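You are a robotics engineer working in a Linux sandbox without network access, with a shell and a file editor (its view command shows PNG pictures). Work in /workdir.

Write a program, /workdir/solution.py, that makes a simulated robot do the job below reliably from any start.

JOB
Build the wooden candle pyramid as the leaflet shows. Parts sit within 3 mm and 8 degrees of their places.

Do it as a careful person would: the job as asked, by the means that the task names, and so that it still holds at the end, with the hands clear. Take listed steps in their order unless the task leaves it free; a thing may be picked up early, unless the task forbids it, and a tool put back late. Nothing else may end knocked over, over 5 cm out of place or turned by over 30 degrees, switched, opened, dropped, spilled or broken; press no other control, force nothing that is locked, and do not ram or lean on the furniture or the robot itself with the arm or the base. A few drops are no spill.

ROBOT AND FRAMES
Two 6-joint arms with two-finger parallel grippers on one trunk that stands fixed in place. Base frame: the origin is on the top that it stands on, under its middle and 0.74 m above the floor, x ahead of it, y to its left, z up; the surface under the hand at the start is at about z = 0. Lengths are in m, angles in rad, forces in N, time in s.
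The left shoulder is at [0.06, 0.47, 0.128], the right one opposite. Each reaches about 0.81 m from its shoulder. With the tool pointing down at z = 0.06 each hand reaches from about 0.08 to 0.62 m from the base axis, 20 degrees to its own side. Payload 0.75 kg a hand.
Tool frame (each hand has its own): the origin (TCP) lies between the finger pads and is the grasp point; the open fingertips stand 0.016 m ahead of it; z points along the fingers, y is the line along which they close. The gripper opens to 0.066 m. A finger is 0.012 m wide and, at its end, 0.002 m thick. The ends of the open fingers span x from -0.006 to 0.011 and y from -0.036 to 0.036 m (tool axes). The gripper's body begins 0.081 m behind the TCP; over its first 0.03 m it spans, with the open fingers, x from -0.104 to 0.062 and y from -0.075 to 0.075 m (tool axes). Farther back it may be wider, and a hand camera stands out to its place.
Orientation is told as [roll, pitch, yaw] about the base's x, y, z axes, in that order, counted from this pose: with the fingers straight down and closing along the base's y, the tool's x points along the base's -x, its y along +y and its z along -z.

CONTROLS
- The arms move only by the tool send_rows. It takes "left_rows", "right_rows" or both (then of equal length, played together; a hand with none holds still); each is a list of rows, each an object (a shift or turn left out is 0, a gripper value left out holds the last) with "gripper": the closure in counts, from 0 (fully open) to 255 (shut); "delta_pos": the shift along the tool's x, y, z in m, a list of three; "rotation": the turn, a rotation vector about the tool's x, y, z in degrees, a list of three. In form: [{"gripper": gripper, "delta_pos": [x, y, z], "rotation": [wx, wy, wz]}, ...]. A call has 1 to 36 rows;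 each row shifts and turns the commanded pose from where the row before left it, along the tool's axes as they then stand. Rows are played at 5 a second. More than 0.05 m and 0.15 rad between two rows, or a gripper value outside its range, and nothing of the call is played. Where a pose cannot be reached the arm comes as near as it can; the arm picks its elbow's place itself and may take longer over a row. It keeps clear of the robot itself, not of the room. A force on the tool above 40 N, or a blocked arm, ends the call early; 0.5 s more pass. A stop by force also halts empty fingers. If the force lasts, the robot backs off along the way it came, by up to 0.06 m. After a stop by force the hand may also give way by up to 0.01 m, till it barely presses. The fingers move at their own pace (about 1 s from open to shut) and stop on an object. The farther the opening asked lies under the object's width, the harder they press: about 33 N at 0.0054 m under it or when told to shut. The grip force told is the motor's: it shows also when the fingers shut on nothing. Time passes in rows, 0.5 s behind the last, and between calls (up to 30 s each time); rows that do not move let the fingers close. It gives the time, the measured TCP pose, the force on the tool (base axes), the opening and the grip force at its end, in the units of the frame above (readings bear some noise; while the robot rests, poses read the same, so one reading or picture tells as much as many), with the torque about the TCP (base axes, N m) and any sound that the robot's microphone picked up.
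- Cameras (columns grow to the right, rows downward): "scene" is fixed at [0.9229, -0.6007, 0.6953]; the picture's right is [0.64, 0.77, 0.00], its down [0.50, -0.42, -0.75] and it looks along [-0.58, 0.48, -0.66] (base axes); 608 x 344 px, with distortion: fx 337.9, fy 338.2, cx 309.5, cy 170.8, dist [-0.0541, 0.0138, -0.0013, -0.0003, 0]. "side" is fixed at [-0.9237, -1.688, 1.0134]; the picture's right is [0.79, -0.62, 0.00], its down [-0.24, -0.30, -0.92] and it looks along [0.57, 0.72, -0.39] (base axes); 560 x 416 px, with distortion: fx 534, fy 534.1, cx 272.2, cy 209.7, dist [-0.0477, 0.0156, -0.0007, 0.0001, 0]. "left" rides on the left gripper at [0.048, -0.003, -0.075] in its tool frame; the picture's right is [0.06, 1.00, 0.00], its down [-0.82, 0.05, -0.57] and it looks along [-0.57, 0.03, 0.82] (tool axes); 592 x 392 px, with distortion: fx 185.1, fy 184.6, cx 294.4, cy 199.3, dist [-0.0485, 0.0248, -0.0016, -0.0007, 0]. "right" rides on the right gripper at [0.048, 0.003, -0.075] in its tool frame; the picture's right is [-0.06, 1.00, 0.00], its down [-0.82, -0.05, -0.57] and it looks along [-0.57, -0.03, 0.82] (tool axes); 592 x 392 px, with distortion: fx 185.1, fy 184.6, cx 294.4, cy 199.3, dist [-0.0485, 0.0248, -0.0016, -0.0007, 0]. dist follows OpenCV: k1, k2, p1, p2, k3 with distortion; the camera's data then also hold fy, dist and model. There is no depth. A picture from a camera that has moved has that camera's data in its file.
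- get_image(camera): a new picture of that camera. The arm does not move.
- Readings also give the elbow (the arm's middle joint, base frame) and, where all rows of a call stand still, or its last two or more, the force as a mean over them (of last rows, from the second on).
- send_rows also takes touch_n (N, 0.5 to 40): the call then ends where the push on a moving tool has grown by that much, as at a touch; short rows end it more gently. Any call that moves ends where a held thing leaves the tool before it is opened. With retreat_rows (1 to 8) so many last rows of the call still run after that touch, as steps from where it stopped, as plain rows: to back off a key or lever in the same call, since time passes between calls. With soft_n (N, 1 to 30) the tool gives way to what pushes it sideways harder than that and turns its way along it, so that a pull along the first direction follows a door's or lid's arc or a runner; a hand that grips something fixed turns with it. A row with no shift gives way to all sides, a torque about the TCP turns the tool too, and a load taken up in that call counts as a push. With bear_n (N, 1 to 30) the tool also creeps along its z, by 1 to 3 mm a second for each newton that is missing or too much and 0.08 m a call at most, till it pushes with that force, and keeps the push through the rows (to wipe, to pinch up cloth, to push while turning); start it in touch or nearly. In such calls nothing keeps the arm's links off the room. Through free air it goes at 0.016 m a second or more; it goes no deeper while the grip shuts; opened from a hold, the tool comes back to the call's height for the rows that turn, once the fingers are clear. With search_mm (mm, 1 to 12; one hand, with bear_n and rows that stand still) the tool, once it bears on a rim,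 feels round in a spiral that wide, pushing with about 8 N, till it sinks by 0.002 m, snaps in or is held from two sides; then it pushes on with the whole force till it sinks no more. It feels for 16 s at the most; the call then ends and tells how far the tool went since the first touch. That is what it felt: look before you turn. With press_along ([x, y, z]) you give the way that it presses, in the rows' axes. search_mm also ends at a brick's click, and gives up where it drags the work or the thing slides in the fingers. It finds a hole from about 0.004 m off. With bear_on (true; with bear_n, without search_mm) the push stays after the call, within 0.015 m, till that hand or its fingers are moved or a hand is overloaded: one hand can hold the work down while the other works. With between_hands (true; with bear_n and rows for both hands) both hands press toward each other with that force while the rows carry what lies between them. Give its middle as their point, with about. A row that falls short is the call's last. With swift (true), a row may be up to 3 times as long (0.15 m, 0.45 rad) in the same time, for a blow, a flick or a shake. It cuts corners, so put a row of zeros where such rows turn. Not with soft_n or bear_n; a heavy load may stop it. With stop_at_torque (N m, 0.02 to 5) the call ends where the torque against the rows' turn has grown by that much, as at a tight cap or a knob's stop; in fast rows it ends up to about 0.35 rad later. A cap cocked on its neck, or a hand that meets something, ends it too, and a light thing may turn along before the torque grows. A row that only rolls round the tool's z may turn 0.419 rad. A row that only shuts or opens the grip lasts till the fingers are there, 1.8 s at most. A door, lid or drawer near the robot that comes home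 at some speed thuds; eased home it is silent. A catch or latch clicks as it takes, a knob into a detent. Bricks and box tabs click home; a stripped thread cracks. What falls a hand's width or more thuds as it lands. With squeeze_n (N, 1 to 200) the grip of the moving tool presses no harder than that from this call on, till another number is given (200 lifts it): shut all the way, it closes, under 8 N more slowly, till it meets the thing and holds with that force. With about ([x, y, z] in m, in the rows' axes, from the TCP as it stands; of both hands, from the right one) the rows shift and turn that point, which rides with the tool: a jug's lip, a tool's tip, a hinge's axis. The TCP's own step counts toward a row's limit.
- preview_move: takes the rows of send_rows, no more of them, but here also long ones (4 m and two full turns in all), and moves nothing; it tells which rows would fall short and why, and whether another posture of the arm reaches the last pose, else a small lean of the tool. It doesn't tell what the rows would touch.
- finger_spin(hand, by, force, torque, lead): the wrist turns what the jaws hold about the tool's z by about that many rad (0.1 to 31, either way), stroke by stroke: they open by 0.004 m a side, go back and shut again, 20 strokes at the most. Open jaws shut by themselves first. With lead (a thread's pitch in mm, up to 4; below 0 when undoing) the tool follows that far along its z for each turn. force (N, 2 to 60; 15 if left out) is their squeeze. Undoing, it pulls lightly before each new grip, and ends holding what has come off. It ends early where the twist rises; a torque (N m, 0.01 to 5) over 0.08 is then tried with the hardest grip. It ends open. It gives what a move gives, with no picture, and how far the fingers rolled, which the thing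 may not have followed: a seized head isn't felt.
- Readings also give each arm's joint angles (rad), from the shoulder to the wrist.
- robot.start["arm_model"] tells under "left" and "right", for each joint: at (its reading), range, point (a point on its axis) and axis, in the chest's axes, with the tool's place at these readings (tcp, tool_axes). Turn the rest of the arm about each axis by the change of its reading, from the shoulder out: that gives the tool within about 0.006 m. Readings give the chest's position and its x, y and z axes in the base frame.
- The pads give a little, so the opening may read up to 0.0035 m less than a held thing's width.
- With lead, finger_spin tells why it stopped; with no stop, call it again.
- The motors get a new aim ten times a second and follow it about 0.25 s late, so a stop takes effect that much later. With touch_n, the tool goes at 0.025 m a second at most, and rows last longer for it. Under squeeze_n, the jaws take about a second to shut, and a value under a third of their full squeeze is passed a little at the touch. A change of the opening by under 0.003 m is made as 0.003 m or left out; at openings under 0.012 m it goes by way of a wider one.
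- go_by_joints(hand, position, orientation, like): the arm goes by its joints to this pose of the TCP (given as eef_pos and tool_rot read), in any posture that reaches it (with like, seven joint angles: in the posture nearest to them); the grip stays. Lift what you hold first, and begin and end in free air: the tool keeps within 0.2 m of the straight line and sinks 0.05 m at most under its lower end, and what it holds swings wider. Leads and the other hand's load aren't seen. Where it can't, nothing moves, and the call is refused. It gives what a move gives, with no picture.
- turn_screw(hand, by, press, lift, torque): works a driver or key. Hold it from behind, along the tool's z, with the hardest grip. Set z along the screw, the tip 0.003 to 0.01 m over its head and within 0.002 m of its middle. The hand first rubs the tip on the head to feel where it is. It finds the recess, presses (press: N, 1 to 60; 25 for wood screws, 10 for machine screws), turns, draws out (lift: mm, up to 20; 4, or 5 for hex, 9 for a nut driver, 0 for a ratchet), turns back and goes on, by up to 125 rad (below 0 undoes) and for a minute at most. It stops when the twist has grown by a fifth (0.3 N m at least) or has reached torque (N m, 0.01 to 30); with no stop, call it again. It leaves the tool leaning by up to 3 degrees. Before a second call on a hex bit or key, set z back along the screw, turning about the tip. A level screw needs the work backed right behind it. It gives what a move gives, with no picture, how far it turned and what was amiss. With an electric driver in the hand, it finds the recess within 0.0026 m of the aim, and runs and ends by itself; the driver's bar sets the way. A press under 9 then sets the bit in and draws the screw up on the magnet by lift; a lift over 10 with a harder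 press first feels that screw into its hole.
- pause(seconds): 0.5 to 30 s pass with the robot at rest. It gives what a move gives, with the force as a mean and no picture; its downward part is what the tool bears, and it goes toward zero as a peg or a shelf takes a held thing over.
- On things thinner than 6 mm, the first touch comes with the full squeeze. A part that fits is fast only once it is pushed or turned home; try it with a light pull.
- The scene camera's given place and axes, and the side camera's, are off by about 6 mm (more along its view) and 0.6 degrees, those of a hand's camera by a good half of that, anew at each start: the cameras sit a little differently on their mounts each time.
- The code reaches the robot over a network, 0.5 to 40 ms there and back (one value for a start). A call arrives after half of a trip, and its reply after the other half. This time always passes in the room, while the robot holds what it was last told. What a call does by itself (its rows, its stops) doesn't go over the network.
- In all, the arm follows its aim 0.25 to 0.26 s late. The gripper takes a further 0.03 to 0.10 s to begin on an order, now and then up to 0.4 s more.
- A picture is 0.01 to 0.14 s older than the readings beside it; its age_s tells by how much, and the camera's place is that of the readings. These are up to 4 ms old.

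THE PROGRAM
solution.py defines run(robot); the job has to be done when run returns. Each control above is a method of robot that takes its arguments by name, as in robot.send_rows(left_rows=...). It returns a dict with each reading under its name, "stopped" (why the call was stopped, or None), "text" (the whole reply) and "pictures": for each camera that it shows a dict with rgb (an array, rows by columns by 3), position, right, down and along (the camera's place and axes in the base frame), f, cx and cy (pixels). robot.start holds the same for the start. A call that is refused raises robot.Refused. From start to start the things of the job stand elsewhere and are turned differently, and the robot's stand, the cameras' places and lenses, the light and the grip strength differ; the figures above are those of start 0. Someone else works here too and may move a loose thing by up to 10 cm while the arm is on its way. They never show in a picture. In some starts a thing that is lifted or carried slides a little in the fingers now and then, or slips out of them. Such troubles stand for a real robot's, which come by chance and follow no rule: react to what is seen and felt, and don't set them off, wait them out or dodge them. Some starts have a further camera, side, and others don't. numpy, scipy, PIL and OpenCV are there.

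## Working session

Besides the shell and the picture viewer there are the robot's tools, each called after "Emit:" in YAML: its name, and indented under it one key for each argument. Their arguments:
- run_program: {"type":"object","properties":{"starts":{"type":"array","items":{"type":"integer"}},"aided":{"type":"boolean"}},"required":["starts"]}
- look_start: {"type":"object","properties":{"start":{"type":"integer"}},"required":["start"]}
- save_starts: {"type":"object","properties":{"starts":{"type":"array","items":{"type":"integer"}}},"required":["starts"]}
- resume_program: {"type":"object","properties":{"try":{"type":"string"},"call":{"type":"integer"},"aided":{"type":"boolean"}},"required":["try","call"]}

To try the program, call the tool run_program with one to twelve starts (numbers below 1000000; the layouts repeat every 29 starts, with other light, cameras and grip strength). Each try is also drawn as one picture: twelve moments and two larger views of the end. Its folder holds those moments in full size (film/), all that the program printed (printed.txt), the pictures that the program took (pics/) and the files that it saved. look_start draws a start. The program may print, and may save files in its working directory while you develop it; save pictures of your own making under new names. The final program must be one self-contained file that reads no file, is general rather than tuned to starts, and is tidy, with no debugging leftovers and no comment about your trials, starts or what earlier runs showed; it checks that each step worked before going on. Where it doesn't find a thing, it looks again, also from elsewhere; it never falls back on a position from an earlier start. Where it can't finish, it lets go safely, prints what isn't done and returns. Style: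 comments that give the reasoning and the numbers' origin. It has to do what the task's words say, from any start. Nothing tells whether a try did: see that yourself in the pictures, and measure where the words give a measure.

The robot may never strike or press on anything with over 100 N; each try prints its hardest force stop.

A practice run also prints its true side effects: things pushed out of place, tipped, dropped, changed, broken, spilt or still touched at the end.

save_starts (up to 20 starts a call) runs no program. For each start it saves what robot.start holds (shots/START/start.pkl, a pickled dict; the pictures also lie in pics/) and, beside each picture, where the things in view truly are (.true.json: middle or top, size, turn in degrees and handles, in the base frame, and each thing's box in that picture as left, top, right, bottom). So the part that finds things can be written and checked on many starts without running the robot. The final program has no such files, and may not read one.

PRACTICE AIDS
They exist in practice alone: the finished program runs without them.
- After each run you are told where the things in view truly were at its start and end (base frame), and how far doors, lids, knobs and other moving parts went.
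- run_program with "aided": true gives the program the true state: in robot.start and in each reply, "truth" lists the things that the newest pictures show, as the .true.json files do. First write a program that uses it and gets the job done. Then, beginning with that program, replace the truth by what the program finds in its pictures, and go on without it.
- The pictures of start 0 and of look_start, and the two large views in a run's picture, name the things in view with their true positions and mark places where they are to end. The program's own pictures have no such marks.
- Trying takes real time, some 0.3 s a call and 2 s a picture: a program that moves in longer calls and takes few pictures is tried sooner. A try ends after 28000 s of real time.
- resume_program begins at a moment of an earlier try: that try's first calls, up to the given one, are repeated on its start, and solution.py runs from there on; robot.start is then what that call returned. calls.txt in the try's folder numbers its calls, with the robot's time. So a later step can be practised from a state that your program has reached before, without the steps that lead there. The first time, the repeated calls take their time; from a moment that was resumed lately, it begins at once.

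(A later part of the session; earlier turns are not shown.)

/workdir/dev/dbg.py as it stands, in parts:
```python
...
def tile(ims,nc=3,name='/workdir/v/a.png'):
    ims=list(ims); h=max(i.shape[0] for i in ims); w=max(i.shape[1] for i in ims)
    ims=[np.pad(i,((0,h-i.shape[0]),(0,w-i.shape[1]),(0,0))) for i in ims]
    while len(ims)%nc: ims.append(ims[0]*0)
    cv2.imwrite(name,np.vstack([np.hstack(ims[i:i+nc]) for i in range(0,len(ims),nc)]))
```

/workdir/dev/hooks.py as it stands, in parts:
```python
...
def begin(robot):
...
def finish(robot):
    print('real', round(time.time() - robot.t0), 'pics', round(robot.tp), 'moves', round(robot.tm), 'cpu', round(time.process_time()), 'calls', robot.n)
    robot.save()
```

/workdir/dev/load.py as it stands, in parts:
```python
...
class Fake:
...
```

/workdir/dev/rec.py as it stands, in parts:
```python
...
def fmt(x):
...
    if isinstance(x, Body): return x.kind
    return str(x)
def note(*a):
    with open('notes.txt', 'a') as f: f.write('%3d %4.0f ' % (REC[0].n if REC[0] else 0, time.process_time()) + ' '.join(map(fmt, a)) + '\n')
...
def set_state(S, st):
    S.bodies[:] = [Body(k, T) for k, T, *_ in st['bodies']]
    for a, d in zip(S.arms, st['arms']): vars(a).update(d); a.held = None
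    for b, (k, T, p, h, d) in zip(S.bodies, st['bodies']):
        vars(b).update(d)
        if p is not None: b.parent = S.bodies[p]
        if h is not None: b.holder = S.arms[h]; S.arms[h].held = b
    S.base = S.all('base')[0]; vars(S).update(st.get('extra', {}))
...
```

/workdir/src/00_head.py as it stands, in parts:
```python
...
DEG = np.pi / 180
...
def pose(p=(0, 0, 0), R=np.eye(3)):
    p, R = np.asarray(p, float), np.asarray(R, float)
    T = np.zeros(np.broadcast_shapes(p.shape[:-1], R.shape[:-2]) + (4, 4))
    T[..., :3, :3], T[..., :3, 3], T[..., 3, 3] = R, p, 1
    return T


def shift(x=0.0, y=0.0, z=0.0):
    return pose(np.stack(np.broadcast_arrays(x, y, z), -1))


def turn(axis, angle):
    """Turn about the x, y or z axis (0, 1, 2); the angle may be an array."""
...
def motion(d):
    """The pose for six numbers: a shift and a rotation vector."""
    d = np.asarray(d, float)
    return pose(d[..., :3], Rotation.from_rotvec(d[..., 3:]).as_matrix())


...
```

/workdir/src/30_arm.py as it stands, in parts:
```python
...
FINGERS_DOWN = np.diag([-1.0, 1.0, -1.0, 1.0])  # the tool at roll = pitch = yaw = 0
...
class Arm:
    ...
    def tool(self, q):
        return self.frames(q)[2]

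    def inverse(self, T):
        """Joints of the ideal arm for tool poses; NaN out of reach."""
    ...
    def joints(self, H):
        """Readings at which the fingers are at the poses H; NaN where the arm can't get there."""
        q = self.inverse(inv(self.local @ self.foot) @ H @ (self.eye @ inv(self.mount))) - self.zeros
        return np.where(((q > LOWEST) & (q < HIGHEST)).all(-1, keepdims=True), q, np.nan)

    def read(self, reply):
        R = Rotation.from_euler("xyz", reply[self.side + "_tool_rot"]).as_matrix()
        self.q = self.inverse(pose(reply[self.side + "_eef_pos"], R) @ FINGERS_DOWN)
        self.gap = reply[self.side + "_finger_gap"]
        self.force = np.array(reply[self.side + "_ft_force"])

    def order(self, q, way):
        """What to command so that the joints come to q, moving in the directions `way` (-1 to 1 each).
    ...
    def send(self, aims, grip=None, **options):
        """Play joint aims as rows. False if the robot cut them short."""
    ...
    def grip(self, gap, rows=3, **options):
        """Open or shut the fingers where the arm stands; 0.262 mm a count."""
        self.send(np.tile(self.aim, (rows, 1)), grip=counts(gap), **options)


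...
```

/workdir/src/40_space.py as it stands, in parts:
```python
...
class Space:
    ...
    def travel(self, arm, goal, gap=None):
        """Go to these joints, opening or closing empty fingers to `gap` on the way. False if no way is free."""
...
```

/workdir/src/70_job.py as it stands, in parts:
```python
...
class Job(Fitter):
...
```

```bash
cd /workdir; cat src/55_take.py src/60_put.py src/70_job.py; cat dev/dbg.py dev/rec.py dev/hooks.py dev/x8.py dev/logs.py dev/simrobot.py
```

```text
# ---------------------------------------------------------------------------- taking a part

class Lost(Trouble):
    """A part is not where it was thought to be."""

    def __init__(self, body):
        super().__init__(f"the {body.kind} is not where it was")
        self.body = body


def play(body, scale=1.0):
    """How far a body may be from where it is thought to be: in the fingers, in its seat, or on the table."""
    if body.holder:
        return spread(inv(body.own) @ PAD, (1.2, 0.25, 1.2), (0.7, 2, 0.7)) * scale
    yaw = min(4, np.degrees(3 * MM / body.shape.radius)) if body.kind in PERIOD else 0.01
    if body.parent:
        tilt = 0.4 if body.kind in ("turntable", "yoke") else 1
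        return spread(np.eye(4), 0.4, (tilt, tilt, yaw)) * scale
    if body.kind == "vane" or lean(body.own) > 0.1:
        return upright_spread(body.own, 2, 2, body.shape.middle) * scale
    return upright_spread(body.own, (2, 2, 1.5), (0.5, 0.5, yaw)) * scale


class Hands(Planner):
    def track(self, views, body):
        """Find a body, and what it stands in, afresh in views of one arm. That arm's own errors end up in
        their poses, where they do no harm to a grasp close by."""
        for view in views:
            view.spread = spread(shift(z=0.12), 0.25, 0.08)
        root = body.chain[-1]
        before = root.own
        search(views, root, play(root, 2.0 if len(views) == 1 else 1.0))
        share, count = fit(views, {link: play(link) for link in body.chain})[body]
        note("track", body, len(views), share, count, change(before, root.own) * 1e3)
        if share < 0.3 or count < 8:
            root.own = before
            raise Lost(body)

    def take(self, arm, body, G, width):
        """Close the fingers on a body with the grasp G, after two looks from different sides."""
        def target(back=0.0):
            return body.place @ inv(G) @ shift(z=-back)

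        arm.local, wide = np.eye(4), width + OPEN
        centre, ready = (target() @ PAD)[:3, 3], arm.joints(target(45 * MM))
        if arm.gap < 0.05:
            arm.grip(0.066)
        # Whatever has been moved may stand anywhere within 0.1 m, so the first look is from above all of it.
        top = apply(body.place, body.shape.corners)[:, 2].max()
        self.unseen = [] if body.chain[-1] is self.base or self.other(arm).gap < 0.02 else [(Shape([solid((130, 0), (130, top / MM))]), pose(centre * [1, 1, 0]))]
        try:
            seen = self.go_and_see(arm, [body], centre, 50 * MM, (0.11, 0.24), View(arm, ready, self.bodies, self.other(arm)), ready)
        finally:
            self.unseen = []
        views = [self.look(arm)] if seen else []
        if views:
            self.track(views, body)
        ready = arm.joints(target(45 * MM))
        if np.isnan(ready).any() or not self.travel(arm, ready, wide):
            raise Trouble(f"no way to the {body.kind}")
        arm.glide(target(26 * MM))
        views.append(self.look(arm))
        self.track(views, body)
        arm.settle(target(12 * MM), 1.5 * MM)
        arm.settle(target(), step=4 * MM)
        note("at grasp", change(arm.hand(), target()) * 1e3)
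        arm.grip(0)
        note("shut", arm.gap * 1e3, width * 1e3)
        if not width - 4.5 * MM < arm.gap < width + 2.5 * MM:
            self.release(arm, wide)
            raise Trouble(f"the fingers missed the {body.kind}")
        # The pads centre the part and square it to themselves; along them it stays as it was met.
        body.attach(holder=arm)
        slip = change(PAD, body.own @ inv(G) @ PAD) * [1, 0, 1, 0, 1, 0]
        body.own, body.seated, arm.width = PAD @ motion(slip) @ inv(PAD) @ G, False, width

    def release(self, arm, gap):
        """Open the fingers and draw them back along themselves."""
        arm.grip(gap)
        arm.glide(arm.hand() @ shift(z=-45 * MM), 6 * MM)

    def check_grip(self, arm):
        """Look at the part in the fingers, which may have let it slide."""
        body, view = arm.held, self.look(arm)
        before = body.own
        score = search([view], body, play(body, 1.5))[0][0]
        share, count = fit([view], {body: (before, play(body, 1.5))})[body]
        note("grip", body, score, share, count, change(before @ inv(before) @ PAD, body.own @ inv(before) @ PAD) * 1e3)
        if share < 0.3:
            body.own = before

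    def pick(self, body, seat):
        for arm, G, width in self.choose(body, seat):
            note("pick", body, arm.side, lean(G @ FINGERS_DOWN) / DEG, (inv(G) @ PAD)[:3, 3] * 1e3)
            self.rest(self.other(arm))
            self.take(arm, body, G, width)
            arm.glide(shift(z=18 * MM) @ arm.hand(), 4 * MM)
            arm.glide(shift(z=22 * MM) @ arm.hand())
            return self.check_grip(arm)
        raise Trouble(f"the {body.kind} can't be taken where it is")

    def hand_over(self, body, seat):
        giver, taker = body.holder, self.other(body.holder)
        self.rest(taker)
        for q, G, width in self.meetings(giver, body, body.own, giver.width, self.onward(taker, body, seat)):
            if self.travel(giver, q):
                break
        else:
            raise Trouble(f"the {body.kind} can't change hands")
        note("meet", giver.hand()[:3, 3], lean(G @ FINGERS_DOWN) / DEG)
        body.attach()
        try:
            self.take(taker, body, G, width)
        finally:
            if not body.holder:
                body.attach(holder=giver)
        self.release(giver, giver.width + LET_GO)
        self.rest(giver)
        self.check_grip(taker)


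# ---------------------------------------------------------------------------- putting a part in

class Fitter(Hands):
    def sight(self, arm, body, parent, helped):
        """Measure the held part against its seat, with both cameras if the other arm is there to help."""
        views = [self.look(a) for a in [arm, self.other(arm)][:1 + helped]]
        views[-1].mate = views[0]
        for view in views:
            view.C = view.arm.local @ view.expected
        before = body.own, parent.place
        found = fit(views, {link: play(link) for link in parent.chain + [body]})
        for view in views:
            view.arm.local = view.C @ inv(view.expected)
        note("sight", " ".join("%s %.2f/%d" % (b.kind[:3], s, n) for b, (s, n) in found.items()), "grip", change(before[0], body.own) * 1e3, "parent", change(before[1], parent.place) * 1e3)
        return found

    def wiggle(self, arm, H, radius):
        """Two circles about H, widening to this radius."""
        k = np.arange(1, 17)
        r = radius * np.minimum(k / 10, 1)
        path = arm.joints(shift(r * np.cos(k * np.pi / 4), r * np.sin(k * np.pi / 4)) @ H)
        arm.follow(np.vstack([path[np.isfinite(path).all(1)], arm.joints(H)]))

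    def insert(self, body, seat):
        arm, helper, parent = body.holder, self.other(body.holder), seat.parent
        cost = self.seat_costs(arm, body, seat, body.own[None], arm.width)[0]
        goal = seat.poses[cost.argmin()]

        def above(lift):
            return parent.place @ goal @ shift(z=lift) @ inv(body.own)

        def offset():
            return change(parent.place @ goal, body.place)

        arm.local = np.eye(4)
        self.rest(helper)
        if not self.travel(arm, arm.joints(above(seat.depth + 20 * MM))):
            raise Trouble(f"no way to the {body.kind}'s place")
        arm.glide(above(seat.depth + 7 * MM), 5 * MM)
        mouth = (parent.place @ goal @ shift(z=seat.depth))[:3, 3]
        if helper.gap < 0.05:
            helper.grip(0.066)
        helped = self.go_and_see(helper, [body, parent], mouth, 100 * MM if body.kind in ("yoke", "turntable") else 35 * MM,
                                 (0.11, 0.2), View(arm, arm.q, self.bodies, helper))
        self.sight(arm, body, parent, helped)
        note("offset", offset() * 1e3)
        arm.settle(above(seat.depth + 2.5 * MM), 0.3 * MM, 3 * MM)
        self.sight(arm, body, parent, helped)
        note("offset", offset() * 1e3)
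        height, stuck = offset()[2], 0
        while height > 0.5 * MM and stuck < 3:
            aim = max(height - 5 * MM, -2.5 * MM)
            arm.glide(above(aim), 1.7 * MM)
            note("down", aim * 1e3, offset() * 1e3, arm.force)
            if offset()[2] > max(aim + 2 * MM, 0.5 * MM):
                self.wiggle(arm, above(offset()[2] - 3 * MM), (1.5 + stuck) * MM)
                note("wiggled", offset() * 1e3, arm.force)
                stuck = stuck + 1 if offset()[2] > height - MM else 0
            height = offset()[2]
        self.sight(arm, body, parent, helped)
        note("offset", offset() * 1e3)
        arm.glide(arm.hand())
        body.attach(parent=parent)
        self.release(arm, arm.width + LET_GO)
        self.sight(arm, body, parent, helped)
        note("SEATED", body, change(goal, body.own) * 1e3)
        body.seated = True

    def mount(self, body, seat):
        self.pick(body, seat)
        arm = body.holder
        if np.isinf(self.seat_costs(arm, body, seat, body.own[None], arm.width)).all() or arm.width < 3 * MM:
            self.hand_over(body, seat)
        self.insert(body, seat)


# ---------------------------------------------------------------------------- the job

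class Job(Fitter):
    def seats(self, kind):
        """The free seats for parts of a kind."""
        base, (turntable,), (hub,) = self.base, self.all("turntable"), self.all("hub")
        if kind == "turntable":
            return [Seat(base, shift(z=18.1 * MM) @ BEARINGS, 7.5)]
        if kind in FIGURES:
            return [Seat(turntable, shift(*RINGS[FIGURES.index(kind)] * MM, 16.2 * MM) @ BEARINGS, 5.8)]
        if kind == "yoke":
            return [Seat(base, shift(z=126.8 * MM) @ turn(2, np.arange(3) * 120 * DEG), 42)]
        if kind == "hub":
            return [Seat(turntable, shift(z=132 * MM) @ BEARINGS, 18)]
        if kind == "star":
            return [Seat(hub, shift(z=38.1 * MM) @ BEARINGS[::4], 10)]
        if kind == "vane":
            seats = [Seat(hub, T @ shift(21 * MM, 0, 38 * MM), 18) for T in BEARINGS[::4]]
        else:
            seats = [Seat(base, shift(*c * MM, 18.2 * MM) @ BEARINGS, 12.8) for c in (SOCKETS if kind == "pillar" else CUPS)]
        taken = [body.own[:3, 3] for body in self.all(kind) if body.seated]
        return [seat for seat in seats if all(np.linalg.norm(seat.poses[0, :3, 3] - p) > 8 * MM for p in taken)]

    def step(self, kind):
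        loose = [body for body in self.all(kind) if not body.seated]
        arm = min(self.arms, key=lambda arm: np.linalg.norm(arm.shoulder - loose[0].place[:3, 3]))
        body = min(loose, key=lambda body: np.linalg.norm(arm.shoulder - body.place[:3, 3]))
        seat = max(self.seats(kind), key=lambda seat: np.linalg.norm(arm.shoulder - (seat.parent.place @ seat.poses[0])[:3, 3]))
        self.mount(body, seat)


FIGURES = ["bell", "tree", "snowman"]  # counter-clockwise from above, as the leaflet has them
ORDER = ["turntable"] + FIGURES + ["pillar"] * 3 + ["candle"] * 3 + ["yoke", "hub"] + ["vane"] * 6 + ["star"]
def draw(view,bodies=None,z=2,crop=(146,40,446,260),text=''):
    im=cv2.resize(np.clip(view.image,0,255).astype(np.uint8)[:,:,::-1],None,fx=z,fy=z,interpolation=cv2.INTER_CUBIC)
    bodies=list(view.bodies if bodies is None else bodies)
    if bodies:
        for e in view.edges(bodies):
            for u in e[1]: cv2.circle(im,tuple(np.round(((u+.5)*z-.5)*4).astype(int)),3 if z<3 else 4,(255,0,0),-1,cv2.LINE_AA,2)
    if crop is not None: im=im[int(crop[1]*z):int(crop[3]*z),int(crop[0]*z):int(crop[2]*z)]
    im=im[::-1,::-1].copy(); cv2.putText(im,str(text),(4,16),0,0.5,(0,0,0),3); cv2.putText(im,str(text),(4,16),0,0.5,(255,255,255),1); return im
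def tile(ims,nc=3,name='/workdir/v/a.png'):
    ims=list(ims); h=max(i.shape[0] for i in ims); w=max(i.shape[1] for i in ims)
    ims=[np.pad(i,((0,h-i.shape[0]),(0,w-i.shape[1]),(0,0))) for i in ims]
    while len(ims)%nc: ims.append(ims[0]*0)
    cv2.imwrite(name,np.vstack([np.hstack(ims[i:i+nc]) for i in range(0,len(ims),nc)]))


# ---- dev overlay: recorder, notes, state
import pickle, time, traceback, sys
np.set_printoptions(precision=2, suppress=True, linewidth=220)
NOTES = []; REC = [None]
def fmt(x):
    if isinstance(x, (float, np.floating)): return '%.3g' % x
    if isinstance(x, np.ndarray): return '[' + ' '.join(('%.3f' if np.abs(x).max() < 0.75 and x.size == 3 else '%.1f') % v for v in x.ravel().astype(float)) + ']'
    if isinstance(x, Body): return x.kind
    return str(x)
def note(*a):
    with open('notes.txt', 'a') as f: f.write('%3d %4.0f ' % (REC[0].n if REC[0] else 0, time.process_time()) + ' '.join(map(fmt, a)) + '\n')
class Rec:
    def __init__(s, robot, n=0):
        s.r = robot; s.start = robot.start; s.Refused = robot.Refused; s.log = []; s.n = n; s.truth = robot.start.get('truth'); s.t0 = time.time(); REC[0] = s; s.S = None; s.tp = s.tm = 0
    def __getattr__(s, name):
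        def call(**kw):
            s.n += 1; t = time.time()
            rep = getattr(s.r, name)(**kw)
            if name == 'get_image': s.tp += time.time() - t
            else: s.tm += time.time() - t; s.last = rep
            if rep.get('truth'): s.truth = rep['truth']
            if rep.get('stopped'): note('STOPPED', rep['stopped'])
            elif name != 'get_image' and ('out of reach' in rep['text'] or 'would meet' in rep['text']): note('SHORT', rep['text'][:400])
            if 'thud' in rep.get('text', '') or 'click' in rep.get('text', ''): note('SOUND', rep['text'][-200:])
            s.log.append(dict(n=s.n, name=name, kw=kw, rep={k: ({c: {a: b for a, b in p.items() if a != 'rgb'} for c, p in v.items()} if k == 'pictures' else v) for k, v in rep.items()}))
            return rep
        return call
    def save(s, **extra):
        pickle.dump(dict(start=s.start, log=s.log, **extra), open('log.pkl', 'wb'))
def get_state(S):
    B = S.bodies
    return dict(n=REC[0].n if REC[0] else 0, start={k: v for k, v in S.robot.start.items()},
        bodies=[(b.kind, b.own, B.index(b.parent) if b.parent else None, S.arms.index(b.holder) if b.holder else None, {k: v for k, v in vars(b).items() if k not in ('kind', 'own', 'parent', 'holder', 'shape')}) for b in B],
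        arms=[{k: v for k, v in vars(a).items() if k not in ('robot', 'held')} for a in S.arms],
        extra={k: v for k, v in vars(S).items() if k not in ('robot', 'arms', 'bodies', 'base', 'unseen')})
def set_state(S, st):
    S.bodies[:] = [Body(k, T) for k, T, *_ in st['bodies']]
    for a, d in zip(S.arms, st['arms']): vars(a).update(d); a.held = None
    for b, (k, T, p, h, d) in zip(S.bodies, st['bodies']):
        vars(b).update(d)
        if p is not None: b.parent = S.bodies[p]
        if h is not None: b.holder = S.arms[h]; S.arms[h].held = b
    S.base = S.all('base')[0]; vars(S).update(st.get('extra', {}))
def checkpoint(S, name):
    st = get_state(S); pickle.dump(st, open('state_%d.pkl' % st['n'], 'wb')); note('CHECKPOINT', name)


# ---- dev overlay: pictures of every fit, resume
import json
_fit = fit
def fit(views, free, *a, **k):
    r = _fit(views, free, *a, **k)
    if DRAW[0] and not any(b.kind == 'tips' for b in free):
        b = list(free)[-1] if any(x.holder for x in free) or sys._getframe(1).f_code.co_name == 'sight' else list(free)[0]; ims = []
        for v in views[:3]:
            P = apply(v.seen(b), b.shape.skin); uv = v.project(P); uv = uv[v.covers(P, uv)]
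            if not len(uv): uv = np.array([v.c])
            h = np.clip(np.ptp(uv, axis=0).max() / 2 + 25, 55, 190); u = np.clip((uv.min(0) + uv.max(0)) / 2, h, v.size - h)
            ims.append(cv2.resize(draw(v, list(free), 220 / h, (u[0] - h, u[1] - h, u[0] + h, u[1] + h), '%d %s %s %.2f' % (REC[0].n, sys._getframe(1).f_code.co_name, v.arm.side[0], r[b][0])), (440, 440)))
        os.makedirs('fits', exist_ok=True); DRAW[1] += 1; cv2.imwrite('fits/%03d_%d.jpg' % (REC[0].n, DRAW[1]), np.hstack(ims))
    return r
DRAW = [False, 0]
def begin(robot):
    cfg = json.load(open('/workdir/dev/cfg.json'))
    if robot.start['clock'] > 1:
        st = pickle.load(open('/workdir/runs/%s/state_%d.pkl' % (cfg['try'], cfg['call']), 'rb')); now = robot.start
        robot = Rec(robot, st['n']); robot.start = st['start']; S = Job(robot); set_state(S, st); checkpoint(S, 'resumed')
    else:
        robot = Rec(robot); S = Job(robot); S.survey(); checkpoint(S, 'survey')
    DRAW[0] = True
    return robot, S, cfg
def finish(robot):
    print('real', round(time.time() - robot.t0), 'pics', round(robot.tp), 'moves', round(robot.tm), 'cpu', round(time.process_time()), 'calls', robot.n)
    robot.save()

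def run(robot):
    robot, S, cfg = begin(robot)
    try:
        done = sum(b.seated for b in S.bodies)
        for kind in ORDER[done:done + cfg['steps']]:
            S.step(kind); checkpoint(S, kind)
    except Exception:
        traceback.print_exc()
    finish(robot)
exec(open('/workdir/dev/load.py').read())
sys.path.insert(0,'/workdir')
def Zp(x,y,z,deg): return shift(x,y,z)@turn(2,deg*DEG)
def truth_bodies(T):
    B=[]; pil=[t for t in T if 'pillar' in t['name']]; can=[t for t in T if 'candle' in t['name']]
    for t in T:
        n=t['name'].split()[-1]; x,y,z=t['centre']; a=t['yaw']
        if n=='base': B.append(Body(n,Zp(x,y,0,a+90)))
        elif n=='turntable': B.append(Body(n,Zp(x,y,0,a-90)))
        elif n=='yoke': B.append(Body(n,Zp(x,y,0,a+90)@shift(-0.0157)))
        elif n=='hub': B.append(Body(n,Zp(x,y,0,a)))
        elif n in('pillar','candle'): B.append(Body(n,Zp(x,y,0.008,0)))
        elif n!='vane': B.append(Body(n,Zp(x,y,0,0)))
    if len(pil+can)==6:
        c=np.mean([t['centre'] for t in pil+can],0); B.append(Body('rack',Zp(c[0],c[1],0,pil[0]['yaw']+90)))
    return B
def load_run(run):
    L=pickle.load(open(f'/workdir/runs/{run}/log.pkl','rb')); S=Space(Fake(L['start'])); V=[]
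    for arm in S.arms: find_fingers(View(arm,arm.q,[],S.other(arm),L['start']['pictures'][arm.side]))
    files=iter(sorted((f for f in glob.glob(f'/workdir/runs/{run}/pics/*.png') if '/000_' not in f),key=lambda f:int(f.split('/')[-1].split('_')[0])))
    for e in L['log']:
        if e['name']=='get_image':
            (c,p),=e['rep']['pictures'].items(); p=dict(p,rgb=cv2.imread(next(files))[:,:,::-1])
            arm=S.arms[c=='right']; v=View(arm,arm.q,S.bodies,S.other(arm),p); v.tag=L.get('tags',{}).get(e['n']); v.n=e['n']; V.append(v)
        else:
            for arm in S.arms: arm.read(e['rep'])
    return S,V,L
def get_truth(s):
    import lay,os; d=os.getcwd(); os.chdir('/workdir'); T=lay.truth(s); os.chdir(d); return T
def calibrated(s,run='011'):
    S,V,L=load_run(f'{run}_start{s}'); err,eyes,Tb,T0=pickle.load(open(f'/workdir/dev/cal{s}.pkl','rb'))
    for a,e,y in zip(S.arms,err,eyes): a.eye=y; a.calibrate(e)
    B=truth_bodies(get_truth(s)); D=Tb@inv(T0)
    for b in B: b.own=D@b.own
    for v in V: v.C=v.expected=v.arm.camera(v.q)
    return S,V,B,D
# kinematic stand-in for dry runs: no pictures
class Sim:
    class Refused(Exception): pass
    def __init__(s,n):
        s.start=dict(shot(n).start); sys.path.insert(0,'/workdir'); import lay,os; os.chdir('/workdir'); s.start['truth']=lay.truth(n); os.chdir('/tmp')
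        s.T={sd:pose(s.start[sd+'_eef_pos'],Rotation.from_euler('xyz',s.start[sd+'_tool_rot']).as_matrix())@FINGERS_DOWN for sd in('left','right')}; s.gap=dict(left=.066,right=.066); s.rows=0
    def rep(s):
        r=dict(stopped=None,text='',clock=s.rows*.2)
        for sd,T in s.T.items():
            r.update({sd+'_eef_pos':T[:3,3].tolist(),sd+'_tool_rot':Rotation.from_matrix((T@FINGERS_DOWN)[:3,:3]).as_euler('xyz').tolist(),sd+'_finger_gap':s.gap[sd],sd+'_ft_force':[0,0,0]})
        return r
    def go_by_joints(s,hand,position,orientation):
        s.T[hand]=pose(position,Rotation.from_euler('xyz',orientation).as_matrix())@FINGERS_DOWN; return s.rep()
    def send_rows(s,**kw):
        for sd in s.T:
            for r in kw.get(sd+'_rows',[]):
                assert np.linalg.norm(r['delta_pos'])<0.05 and np.linalg.norm(r['rotation'])*DEG<0.15,r
                s.T[sd]=s.T[sd]@motion(np.r_[r['delta_pos'],np.array(r['rotation'])*DEG]); s.rows+=1
                if 'gripper' in r: s.gap[sd]=max(0,.066-r['gripper']*.000261)
        return s.rep()
    def get_image(s,camera): return dict(pictures={camera:s.start['pictures'][camera]},stopped=None,text='')
```

```bash
cd /workdir; ./save ctx4; cat runs/013_start7/notes.txt | tail -22; echo; cat runs/014_start7/notes.txt; ls runs/014_start7 v pics | head -70
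```

```text
 81    1 CHECKPOINT resumed
 81    1 pick turntable left 20 [0 -0 135.8]
 83    2 track turntable 1 0.6663 159 [-0.0562 0.5152 -0.1528 5.2 -2.8 3.0]
 86    2 track turntable 2 0.6747 442 [-0.0753 -0.2264 -0 -2.8 4.7 -3.6]
 89    2 at grasp [-0.2121 -0.1038 0.0216 0.9405 1.6 1.6]
 90    2 shut 7 8.1
 93    2 grip turntable 1.063 0.718 308.5 [-0.8965 0.1214 0.1449 3.7 0.9428 6.2]
 98    3 sight [('base', np.float64(0.54), 513), ('turntable', np.float64(0.69), 522)] grip [0.1079 0.0077 -0.2025 -0.3329 0.1069 0.0554] parent [-0.1375 -0.4954 -0.4273 -0.4356 -0.773 -1.0]
 98    3 offset [1.1 -0.4348 14.4 -2.7 0.5883 1.8]
104    3 sight [('base', np.float64(0.55), 517), ('turntable', np.float64(0.65), 521)] grip [0.0778 -0.0281 0.1037 0.3212 -0.5993 3.0] parent [-0.142 -0.2689 -0.2891 -1.4 0.3279 -0.1566]
104    3 offset [0.5641 -0.1999 9.4 2.3 -0.4763 0.5384]
105    3 down 4.414 [0.2381 -0.2325 5.3 -0.8435 -0.4119 0.8488] [1.6 -2.8 0.4]
106    3 down 0.3403 [-0.3032 -0.0728 0.4498 -2.7 -0.9707 1.5] [0.4 -0.3 -0.3]
108    3 sight [('base', np.float64(0.54), 535), ('turntable', np.float64(0.65), 522)] grip [0.1811 0.8223 0.0139 6.2 -1.0 4.5] parent [-0.1572 -0.1576 -0.072 -0.1656 -0.1771 0.1908]
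108    3 offset [-0.0697 0.6155 0.3105 2.4 -0.7816 5.4]
113    4 sight [('base', np.float64(0.53), 525), ('turntable', np.float64(0.68), 470)] grip [0.0924 -0.1374 -0.3477 -0.856 2.4 1.9] parent [-0.1427 -0.3512 -0.2142 -2.5 0.9792 -1.5]
113    4 SEATED turntable [0.0251 0.4796 -0.1377 1.5 1.6 7.3]
113    4 CHECKPOINT turntable

113    1 CHECKPOINT resumed
113    1 pick bell left 30 [0.0 0.0 28.1]
117    2 track bell 1 0.648 51.6 [1.2 0.1 -0.9 -0.5 -6.3 0.0]
121    2 track bell 2 0.626 132 [-0.1 0.3 0.2 -0.9 -4.0 -0.0]
125    2 at grasp [0.2 0.2 -0.2 -1.4 -1.4 2.2]
126    2 shut 20 18.9
129    2 grip bell 1.05 0.555 83.2 [0.2 0.2 -0.3 1.5 -21.0 -1.1]
134    3 sight tur 0.72/563 bas 0.54/599 bel 0.51/135 grip [0.1 0.1 0.1 -2.7 0.3 0.0] parent [0.8 0.9 1.4 0.2 -6.7 -0.1]
134    3 offset [0.4 -1.0 9.5 -5.7 -2.1 -0.4]
138    4 sight tur 0.72/562 bas 0.53/607 bel 0.50/133 grip [0.0 0.1 0.1 0.2 1.3 -0.0] parent [-0.2 -0.1 -0.7 0.0 -1.6 1.3]
138    4 offset [0.6 0.1 9.8 -0.4 -0.1 -3.9]
139    4 down 4.78 [2.0 -0.4 7.5 -3.2 -5.8 0.8] [1.5 -2.1 0.8]
140    4 wiggled [-0.1 0.2 3.4 -0.8 0.7 1.7] [3.4 -5.2 0.3]
141    4 down -1.64 [0.3 0.3 -0.6 -1.1 -1.4 1.0] [2.0 -1.5 4.8]
143    4 sight tur 0.69/505 bas 0.53/593 bel 0.48/97 grip [-0.3 -0.2 -0.1 -1.3 3.5 0.0] parent [0.3 -0.4 0.0 3.4 20.8 -4.7]
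143    4 offset [-0.7 -0.1 -0.4 4.6 -18.0 6.3]
148    4 sight tur 0.72/579 bas 0.55/662 bel 0.54/88 grip [0.2 0.2 -0.0 -5.7 20.4 0.0] parent [-0.3 -0.5 -0.4 -4.4 -19.3 -2.5]
148    4 SEATED bell [0.0 -0.3 -0.6 -3.0 0.5 7.7]
148    4 CHECKPOINT bell
148    4 pick tree left 20 [-0.0 0.0 16.8]
153    6 track tree 1 0.707 42.8 [0.3 -0.2 0.5 -4.3 -5.3 -0.2]
156    6 track tree 2 0.712 106 [-0.1 -0.0 0.2 7.6 2.0 -0.2]
162    6 at grasp [-0.1 -0.0 0.2 0.6 -0.3 -3.7]
163    6 shut 22.4 23.6
166    6 grip tree 1 0.698 57 [-0.0 0.0 -0.4 0.3 15.0 -0.1]
171    7 sight tur 0.65/477 bas 0.57/573 tre 0.45/94 grip [0.1 -0.0 -0.1 0.4 1.0 -0.0] parent [-0.2 0.6 0.8 3.0 1.6 -2.2]
171    7 offset [-0.1 -0.5 9.2 -0.4 -4.6 1.0]
177    7 sight tur 0.66/482 bas 0.58/568 tre 0.48/94 grip [0.1 -0.0 -0.1 -0.6 -1.0 -0.0] parent [-0.2 0.3 -0.2 1.9 1.3 0.2]
177    7 offset [0.8 -0.1 9.2 -3.0 -4.1 1.3]
178    7 down 4.16 [1.4 0.1 5.4 1.4 -5.1 5.1] [-0.5 0.8 2.2]
179    7 down 0.401 [1.8 -0.4 4.9 0.8 -11.4 -2.1] [-1.9 3.8 14.0]
180    7 wiggled [1.1 -1.0 1.7 -2.0 -1.2 1.7] [1.3 -4.3 -0.1]
181    7 down -2.5 [1.6 -0.5 -0.5 -2.2 -3.5 -3.9] [-3.4 6.5 8.5]
183    7 sight tur 0.66/453 bas 0.58/569 tre 0.44/64 grip [-0.4 0.1 0.4 1.2 15.4 -0.0] parent [0.1 -0.7 0.2 -2.6 -1.4 -12.0]
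183    7 offset [0.6 -0.3 -0.2 0.9 15.5 8.7]
188    8 sight tur 0.67/533 bas 0.61/612 tre 0.60/81 grip [-0.2 0.1 -0.2 0.2 -5.8 0.0] parent [0.2 0.0 -0.0 1.6 2.3 -1.2]
188    8 SEATED tree [0.5 -0.3 -0.3 1.1 9.8 9.7]
188    8 CHECKPOINT tree
188    8 pick snowman left 10 [-0.0 0.0 19.3]
192    9 track snowman 1 0.562 96 [1.0 -0.6 -0.3 2.1 -7.2 -0.0]
195    9 track snowman 2 0.541 187 [-0.5 0.1 0.1 -1.3 5.5 -0.0]
199    9 at grasp [-0.1 0.2 -0.1 -1.8 0.8 2.0]
200    9 shut 21.2 23.2
203    9 grip snowman 0.864 0.533 96.4 [0.5 0.0 -0.9 -4.1 0.1 0.8]
pics:

runs/014_start7:
calls.txt
film
film.png
fits
log.pkl
notes.txt
pics
printed.txt
solution.py
state_113.pkl
state_148.pkl
state_188.pkl

v:
a.png
a1.png
a5.png
b.png
r0.png
r1.png
r2.png
r3.png
s0_left.png
s0_right.png
s0_scene.png
s0_side.png
scenes0.png
scenes12.png
scenes18.png
scenes6.png
```

View /workdir/start0/pics/000_scene.png

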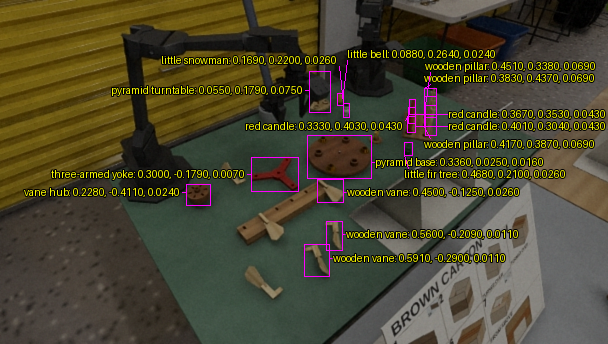

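```bash
cd /workdir; cat dev/load.py; cat > /tmp/j1.py <<'E'
exec(open('/workdir/dev/logs.py').read())
import os; os.chdir('/tmp')
run=sys.argv[1]; st=pickle.load(open(f'/workdir/runs/{run}/state_{sys.argv[2]}.pkl','rb')); L=pickle.load(open(f'/workdir/runs/{run}/log.pkl','rb'))
S=Job(Fake(st['start'])); set_state(S,st); lo,hi=int(sys.argv[3]),int(sys.argv[4])
T={a.side:a.tool(a.aim) for a in S.arms}; prev={a.side:a.q for a in S.arms}
for e in L['log']:
    if e['name']=='get_image': continue
    for a in S.arms:
        a.read(e['rep'])
        if e['name']=='go_by_joints' and e['kw']['hand']==a.side:
            T[a.side]=pose(e['kw']['position'],Rotation.from_euler('xyz',e['kw']['orientation']).as_matrix())@FINGERS_DOWN
        rows=e['kw'].get(a.side+'_rows',[])
        for r in rows: T[a.side]=T[a.side]@motion(np.r_[r['delta_pos'],np.array(r['rotation'])*DEG])
        if lo<=e['n']<=hi and a.side==sys.argv[5] and (rows or np.abs(a.q-prev[a.side]).max()>1e-4):
            aim=a.inverse(T[a.side]); c=a.order(a.q,0); band=a.order(a.q,1)-c
            print(e['n'],len(rows),'dq',fmt((a.q-prev[a.side])*1e3),'state',np.round((aim-c)/band,2),'dp',fmt((a.tool(a.q)[:3,3]-a.tool(prev[a.side])[:3,3])*1e3),fmt(a.force))
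        prev[a.side]=a.q
E
python3 /tmp/j1.py 014_start7 113 113 190 left
```

```text
import glob,pickle,time,sys
for _f in sorted(glob.glob('/workdir/src/*.py')): exec(compile(open(_f).read(),_f,'exec'))
exec(open('/workdir/dev/dbg.py').read())
np.set_printoptions(precision=2,suppress=True,linewidth=200)
class Fake:
    def __init__(s,start): s.start=start
def shot(s): return Fake(pickle.load(open(f'/workdir/shots/{s}/start.pkl','rb')))
exec(open("/workdir/dev/rec.py").read())
114 0 dq [0.5 -1.9 -3.0 -0.2 0.9 -1.6] state [ 0.58 -0.29  0.22  0.04  0.3   1.02] dp [0.3 -0.2 1.9] [0.6 -1.2 -1.1]
115 3 dq [1.2 -0.0 0.2 -4.9 -0.4 3.0] state [ 0.07 -0.29  0.2   1.92  0.41  0.03] dp [-0.300 -0.200 0.000] [0.9 -5.4 2.1]
116 23 dq [528.8 -492.4 918.4 296.9 197.2 -1575.1] state [-0.79  0.    0.53  2.16  0.21 -2.15] dp [-39.0 371.6 -106.8] [2.7 -3.0 0.4]
118 36 dq [802.6 178.2 -26.9 -506.9 40.2 4089.6] state [-0.94  1.1   0.58 -0.54  0.33  0.84] dp [-2.1 29.3 -20.6] [0.1 -0.5 2.6]
119 3 dq [0.5 6.2 4.2 0.3 -9.9 3.7] state [-1.16  0.43  0.04 -0.53  1.42 -0.17] dp [-0.1 0.2 -2.5] [0.8 -0.5 0.6]
120 5 dq [-17.6 17.1 50.5 -14.7 -70.1 3.8] state [-3.38  0.51  0.33 -0.88  0.74 -0.34] dp [-6.3 -6.1 -15.7] [0.4 0.4 1.3]
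122 4 dq [-19.6 15.8 38.5 -15.2 -60.7 10.0] state [-0.98  0.34  0.42 -0.05  1.81 -0.9 ] dp [-4.5 -5.7 -12.4] [1.8 0.9 2.8]
123 3 dq [-1.4 -5.3 0.5 0.2 5.7 -4.2] state [-0.08 -0.34  0.19  0.64  2.02 -0.9 ] dp [-0.8 -0.4 1.2] [1.4 0.0 -0.4]
124 6 dq [-19.1 20.1 26.8 -12.2 -49.3 1.1] state [ 1.27  0.51  0.88 -0.15  0.98  1.37] dp [-3.2 -4.6 -10.2] [-0.2 0.6 1.3]
125 3 dq [3.4 -1.3 5.0 1.4 0.5 0.9] state [ 1.64  0.16  0.39 -0.17  1.9   1.73] dp [-1.9 0.4 -0.4] [0.500 -0.500 -0.500]
126 3 dq [4.4 0.9 0.4 -0.2 0.6 6.8] state [-0.26  0.08  0.34 -0.09  1.72 -0.54] dp [-0.200 0.500 -0.100] [2.4 -0.6 0.4]
127 7 dq [7.6 -58.5 -23.3 11.9 77.6 -21.6] state [-2.78 -0.36 -0.73 -0.41  1.98 -2.25] dp [-0.4 1.9 17.5] [-3.0 0.6 -1.7]
128 5 dq [3.6 -64.1 -33.1 10.4 92.0 -29.8] state [-1.04 -0.26 -0.93 -0.35  2.23 -0.54] dp [-0.7 1.3 21.3] [-0.5 -0.6 -3.4]
130 24 dq [-1077.9 901.9 -1345.9 -177.0 196.1 -662.7] state [-0.9   0.65 -1.48 -1.03  2.67 -0.78] dp [94.3 -401.8 16.0] [-2.6 3.6 -0.2]
131 5 dq [0.1 14.0 19.4 -1.2 -28.8 19.5] state [-0.53  0.52  0.21 -1.02  0.84 -0.92] dp [0.1 -0.4 -12.8] [0.2 -1.3 1.1]
132 0 dq [-1.4 -1.0 5.7 1.6 -5.1 -2.0] state [ 0.05  0.57 -0.59 -1.65  2.25 -0.27] dp [-0.6 0.2 -1.3] [1.8 -1.3 0.8]
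135 3 dq [0.4 -0.6 3.1 7.9 -2.0 1.9] state [-0.12  0.62 -0.88 -1.29  2.78 -1.66] dp [1.0 1.4 -1.2] [1.1 -1.1 0.7]
136 3 dq [-0.1 1.6 -7.0 -3.4 7.1 -1.3] state [ 0.34  0.68 -1.21 -1.81  1.92 -1.54] dp [-0.3 -0.7 1.6] [-0.200 -0.100 0.500]
139 5 dq [0.5 0.6 6.0 -1.4 -13.4 2.2] state [-0.73  0.35  1.02 -0.48 -0.02 -0.14] dp [0.7 -0.9 -2.3] [1.5 -2.1 0.8]
140 19 dq [-0.3 1.6 12.4 -0.8 -6.8 2.1] state [-1.02 -0.4  -0.64 -0.25  1.71 -1.29] dp [-1.4 1.3 -4.1] [3.4 -5.2 0.3]
141 5 dq [0.3 3.6 6.6 0.4 -10.6 6.2] state [-0.71  0.73 -0.17 -0.31  0.63 -0.21] dp [0.3 -0.0 -3.9] [2.0 -1.5 4.8]
144 3 dq [0.1 0.1 0.5 -1.3 -3.2 0.4] state [-0.26  0.12 -0.7  -0.06  2.07 -0.85] dp [0.200 -0.500 -0.200] [3.7 -4.1 2.3]
145 3 dq [0.0 0.0 0.0 0.0 0.0 0.0] state [-0.26  0.12 -0.7  -0.06  2.07 -0.85] dp [0.000 0.000 0.000] [2.4 -3.2 0.6]
146 10 dq [36.5 4.2 -132.3 5.2 132.4 -24.1] state [ 0.99  0.38 -1.36  0.52  2.94 -1.96] dp [20.0 5.3 36.8] [0.8 -1.5 -1.1]
149 0 dq [1.4 -1.5 2.6 0.4 -2.7 1.7] state [ 0.4   0.45 -1.73  0.36  3.7  -2.52] dp [0.600 0.400 -0.100] [0.600 -0.700 -0.600]
150 3 dq [0.0 0.3 -1.0 3.1 0.4 -1.9] state [ 0.39  0.44 -1.59 -0.84  3.58 -1.88] dp [0.500 0.300 -0.100] [-1.9 3.1 -0.7]
151 36 dq [1052.9 -240.5 345.8 -39.5 -5.8 213.5] state [ 1.81  1.18  0.24 -1.58  1.32  0.18] dp [163.9 411.2 26.9] [1.6 0.5 2.1]
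152 5 dq [33.3 63.3 13.6 -0.6 -4.3 7.2] state [ 1.15  0.59 -0.75 -1.21  2.53 -0.78] dp [-2.9 13.1 -29.0] [-1.9 -0.2 -0.4]
154 27 dq [-320.8 -439.2 710.3 388.1 -995.9 -1974.9] state [0.86 0.38 0.29 0.55 1.66 0.1 ] dp [-32.8 -49.4 -38.8] [2.7 -1.1 1.8]
155 5 dq [-2.3 61.2 0.4 -4.3 -56.5 3.2] state [ 0.15 -0.03 -0.3  -0.58  2.14  1.01] dp [6.1 -1.3 -20.3] [-3.3 -0.3 -1.0]
157 4 dq [-3.7 38.0 -7.7 11.1 -28.0 -11.5] state [-1.99  0.2  -0.32  0.8   0.23 -0.44] dp [4.8 -0.4 -11.0] [-0.600 0.200 0.700]
158 3 dq [-3.0 -5.1 5.0 -0.5 -4.0 4.1] state [-1.18 -0.66  0.14  0.54  2.51 -0.66] dp [-0.8 -1.1 0.8] [3.4 0.2 -0.5]
159 5 dq [0.4 34.8 -1.6 -10.7 -30.1 8.0] state [-1.85  0.42 -1.15  2.44  0.88 -2.37] dp [2.9 -0.9 -11.4] [-2.4 -0.5 0.0]
160 3 dq [-7.8 0.6 -6.6 9.3 1.8 -9.0] state [ 0.87 -0.15 -0.47  0.87  1.74 -0.92] dp [1.8 -2.4 1.5] [0.2 -0.7 -1.1]
161 3 dq [1.7 -0.7 2.3 -2.6 -1.2 0.1] state [ 2.11 -0.33  0.34  0.49  2.22  0.32] dp [-0.500 0.500 -0.300] [2.2 -1.5 -0.5]
162 3 dq [3.8 -0.6 0.2 1.8 3.2 4.0] state [ 1.18 -0.07 -0.19  0.36  1.65 -0.73] dp [-0.4 1.7 0.0] [0.4 0.2 -1.1]
163 3 dq [0.5 -0.7 1.9 -6.0 -5.7 7.4] state [ 0.98 -0.03 -0.45  2.66  3.23 -3.2 ] dp [0.400 -0.400 0.100] [2.9 -0.7 0.6]
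164 7 dq [1.4 -41.6 -16.5 6.4 58.1 -10.2] state [ 0.   -0.46 -1.19  3.06  2.14 -1.77] dp [-0.8 0.6 17.8] [1.2 -0.5 -1.9]
165 5 dq [3.0 -47.5 -21.2 9.3 65.9 -5.5] state [-0.69 -0.37 -1.84  1.95  3.8  -3.51] dp [-1.1 1.7 21.2] [-1.8 -0.4 -1.6]
167 27 dq [-1073.6 104.9 -210.1 188.0 89.4 -453.6] state [-0.44  0.33  0.09 -0.52  2.14  1.14] dp [-206.6 -357.6 18.4] [1.0 -1.9 0.5]
168 5 dq [0.2 17.6 24.8 2.6 -42.6 -4.5] state [ 0.11  0.49 -0.63 -0.28  2.86  1.35] dp [-0.8 0.9 -13.2] [0.6 -0.9 0.3]
169 0 dq [-1.1 0.8 0.2 3.1 1.4 -3.4] state [ 0.59  0.44 -0.66 -1.46  2.46  2.47] dp [-0.200 0.300 -0.500] [-0.300 -0.500 -0.200]
172 3 dq [2.3 2.4 -0.7 -10.1 -1.1 8.8] state [ 0.69  0.57 -0.97  0.69  1.68  0.37] dp [-0.2 -0.3 -0.9] [-2.2 6.1 -1.4]
173 3 dq [-0.1 -0.1 -0.8 2.1 2.2 -0.7] state [ 0.8   0.01 -0.96  1.25  1.4   0.5 ] dp [0.200 0.200 0.200] [-0.2 1.7 -2.0]
174 3 dq [0.4 -0.0 -1.1 -0.4 1.1 0.7] state [ 0.89  0.04 -0.73  1.04  0.98  0.67] dp [0.200 -0.100 0.300] [-1.0 1.9 -0.6]
175 3 dq [1.3 -0.5 -0.2 0.1 -0.3 0.3] state [ 0.33  0.08 -0.33  1.24  0.68  0.45] dp [0.600 0.100 0.300] [-0.4 -0.8 0.2]
178 5 dq [-2.1 8.4 2.2 11.2 -8.9 -13.4] state [ 0.66  0.58  0.58 -2.29  0.21  3.67] dp [0.5 -0.4 -3.7] [-0.5 0.8 2.2]
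179 6 dq [-0.5 -0.8 4.8 0.4 -10.4 6.1] state [ 1.08  0.99  0.63 -2.71 -0.08  1.75] dp [-0.200 -0.500 -0.500] [-1.9 3.8 14.0]
180 19 dq [0.9 8.1 -2.2 -8.7 2.1 1.8] state [ 0.08 -0.61  0.64  1.43  0.97  0.37] dp [-0.7 0.0 -3.2] [1.3 -4.3 -0.1]
181 5 dq [2.4 3.6 4.2 -2.4 -10.6 9.0] state [-0.37  0.61  0.88  2.71 -0.19 -2.78] dp [0.6 0.0 -2.3] [-3.4 6.5 8.5]
184 3 dq [-0.0 0.2 -0.7 0.4 0.6 -1.3] state [ 0.27  0.06 -0.26  0.61  0.56  0.44] dp [0.100 -0.100 0.100] [-3.4 5.8 2.6]
185 3 dq [-1.1 -0.3 0.5 6.3 0.6 -5.0] state [ 0.76  0.07 -0.33 -1.82  0.39  2.12] dp [0.200 0.300 0.000] [-0.5 1.0 -1.1]
186 10 dq [-5.6 -110.0 1.9 -4.5 104.1 2.6] state [-0.75 -0.58 -0.88 -0.95  3.4   1.5 ] dp [-6.7 13.4 40.9] [0.1 -2.8 -0.2]
189 0 dq [-0.7 -2.4 0.8 0.3 -0.4 0.1] state [-0.45 -0.44 -0.99 -1.05  3.51  1.45] dp [-0.3 -0.0 0.8] [1.6 -2.0 0.2]
190 3 dq [0.1 -0.0 -1.2 -0.8 3.2 0.8] state [-0.48 -0.44 -0.83 -0.74  2.63  1.17] dp [-0.100 0.200 0.200] [0.9 -0.4 -2.4]
```

```bash
cd /workdir; cat > dev/x9.py <<'E'

def run(robot):
    robot, S, cfg = begin(robot)
    a, b = S.arms
    def show(tag):
        c = a.order(a.q, 0) - a.trim
        note(tag, 'aim-c', (a.aim - c) * 1e3, 'dq', (a.q - show.q) * 1e3, 'dp', (a.tool(a.q)[:3, 3] - a.tool(show.q)[:3, 3]) * 1e3); show.q = a.q
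    show.q = a.q
    try:
        H = shift(0.3, 0.2, 0.14) @ turn(2, -0.8) @ turn(1, -0.5) @ FINGERS_DOWN
        S.travel(a, a.joints(H)); show('arrive')
        for k in range(5):
            a.send(np.tile(a.aim, (2, 1))); show('zero')
        for k in range(3):
            a.read(robot.pause(seconds=1.0)); show('pause')
        for k in range(3):
            b.send(np.tile(b.aim, (2, 1))); a.read(robot.last); show('other')
        for k in range(3):
            a.grip(0.03 + 0.01 * k); show('grip')
        a.send(np.tile(a.aim, (20, 1))); show('zero20')
        for j in (1, 2, 4):
            for k in range(14):
                a.send((a.aim + np.eye(6)[j] * 0.003 * (1 if k < 7 else -1))[None]); show('step%d' % j)
    except Exception:
        traceback.print_exc()
    finish(robot)
E
./cfg 014_start7 188 1 dev/x9.py
```

```text
(no output)
```

Emit:
resume_program:
  try: "014_start7"
  call: 188

```text
start 7: the program ran to its end; ended at 387 s after 58 calls; force stops 0; side effects: none; picture: runs/015_start7/film.png
truly, at the start (base frame, m): pyramid base middle [0.257, 0.036, 0.016], turned -88.0 degrees; wooden pillar middle [0.345, 0.39, 0.069], turned -83.0 degrees; red candle middle [0.286, 0.383, 0.043], turned -83.0 degrees; wooden pillar middle [0.352, 0.33, 0.069], turned -83.0 degrees; red candle middle [0.293, 0.323, 0.043], turned -83.0 degrees; wooden pillar middle [0.359, 0.271, 0.069], turned -83.0 degrees; red candle middle [0.3, 0.264, 0.043], turned -83.0 degrees; pyramid turntable middle [0.176, 0.347, 0.075], turned 112.0 degrees; little fir tree middle [0.457, 0.421, 0.026], turned 72.0 degrees; little snowman middle [0.393, 0.168, 0.026], turned 17.0 degrees; little bell middle [0.2, 0.439, 0.024], turned -169.0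 degrees; three-armed yoke middle [0.163, -0.185, 0.007], turned -61.0 degrees; vane hub middle [0.198, -0.37, 0.024], turned 36.0 degrees; wooden vane middle [0.35, -0.125, 0.026], turned 0.0 degrees; wooden vane middle [-0.031, -0.33, 0.011], turned -69.0 degrees; wooden vane middle [0.53, -0.245, 0.011], turned 43.0 degrees
truly, at the end (base frame, m): pyramid base middle [0.257, 0.035, 0.016], turned -88.0 degrees; wooden pillar middle [0.345, 0.39, 0.069], turned -83.0 degrees; red candle middle [0.286, 0.383, 0.043], turned -83.0 degrees; wooden pillar middle [0.352, 0.33, 0.069], turned -83.0 degrees; red candle middle [0.293, 0.323, 0.043], turned -83.0 degrees; wooden pillar middle [0.359, 0.271, 0.069], turned -83.0 degrees; red candle middle [0.3, 0.264, 0.043], turned -83.0 degrees; pyramid turntable middle [0.257, 0.035, 0.093], turned 91.0 degrees; little fir tree middle [0.242, 0.06, 0.06], turned 28.0 degrees; little snowman middle [0.393, 0.168, 0.026], turned 17.0 degrees; little bell middle [0.287, 0.036, 0.058], turned 163.0 degrees; three-armed yoke middle [0.163, -0.185, 0.007], turned -61.0 degrees; vane hub middle [0.198, -0.37, 0.024], turned 36.0 degrees; wooden vane middle [0.35, -0.125, 0.026], turned 0.0 degrees; wooden vane middle [-0.031, -0.33, 0.011], turned -69.0 degrees; wooden vane middle [0.53, -0.245, 0.011], turned 43.0 degrees
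real 34 pics 0 moves 34 cpu 1 calls 246
```

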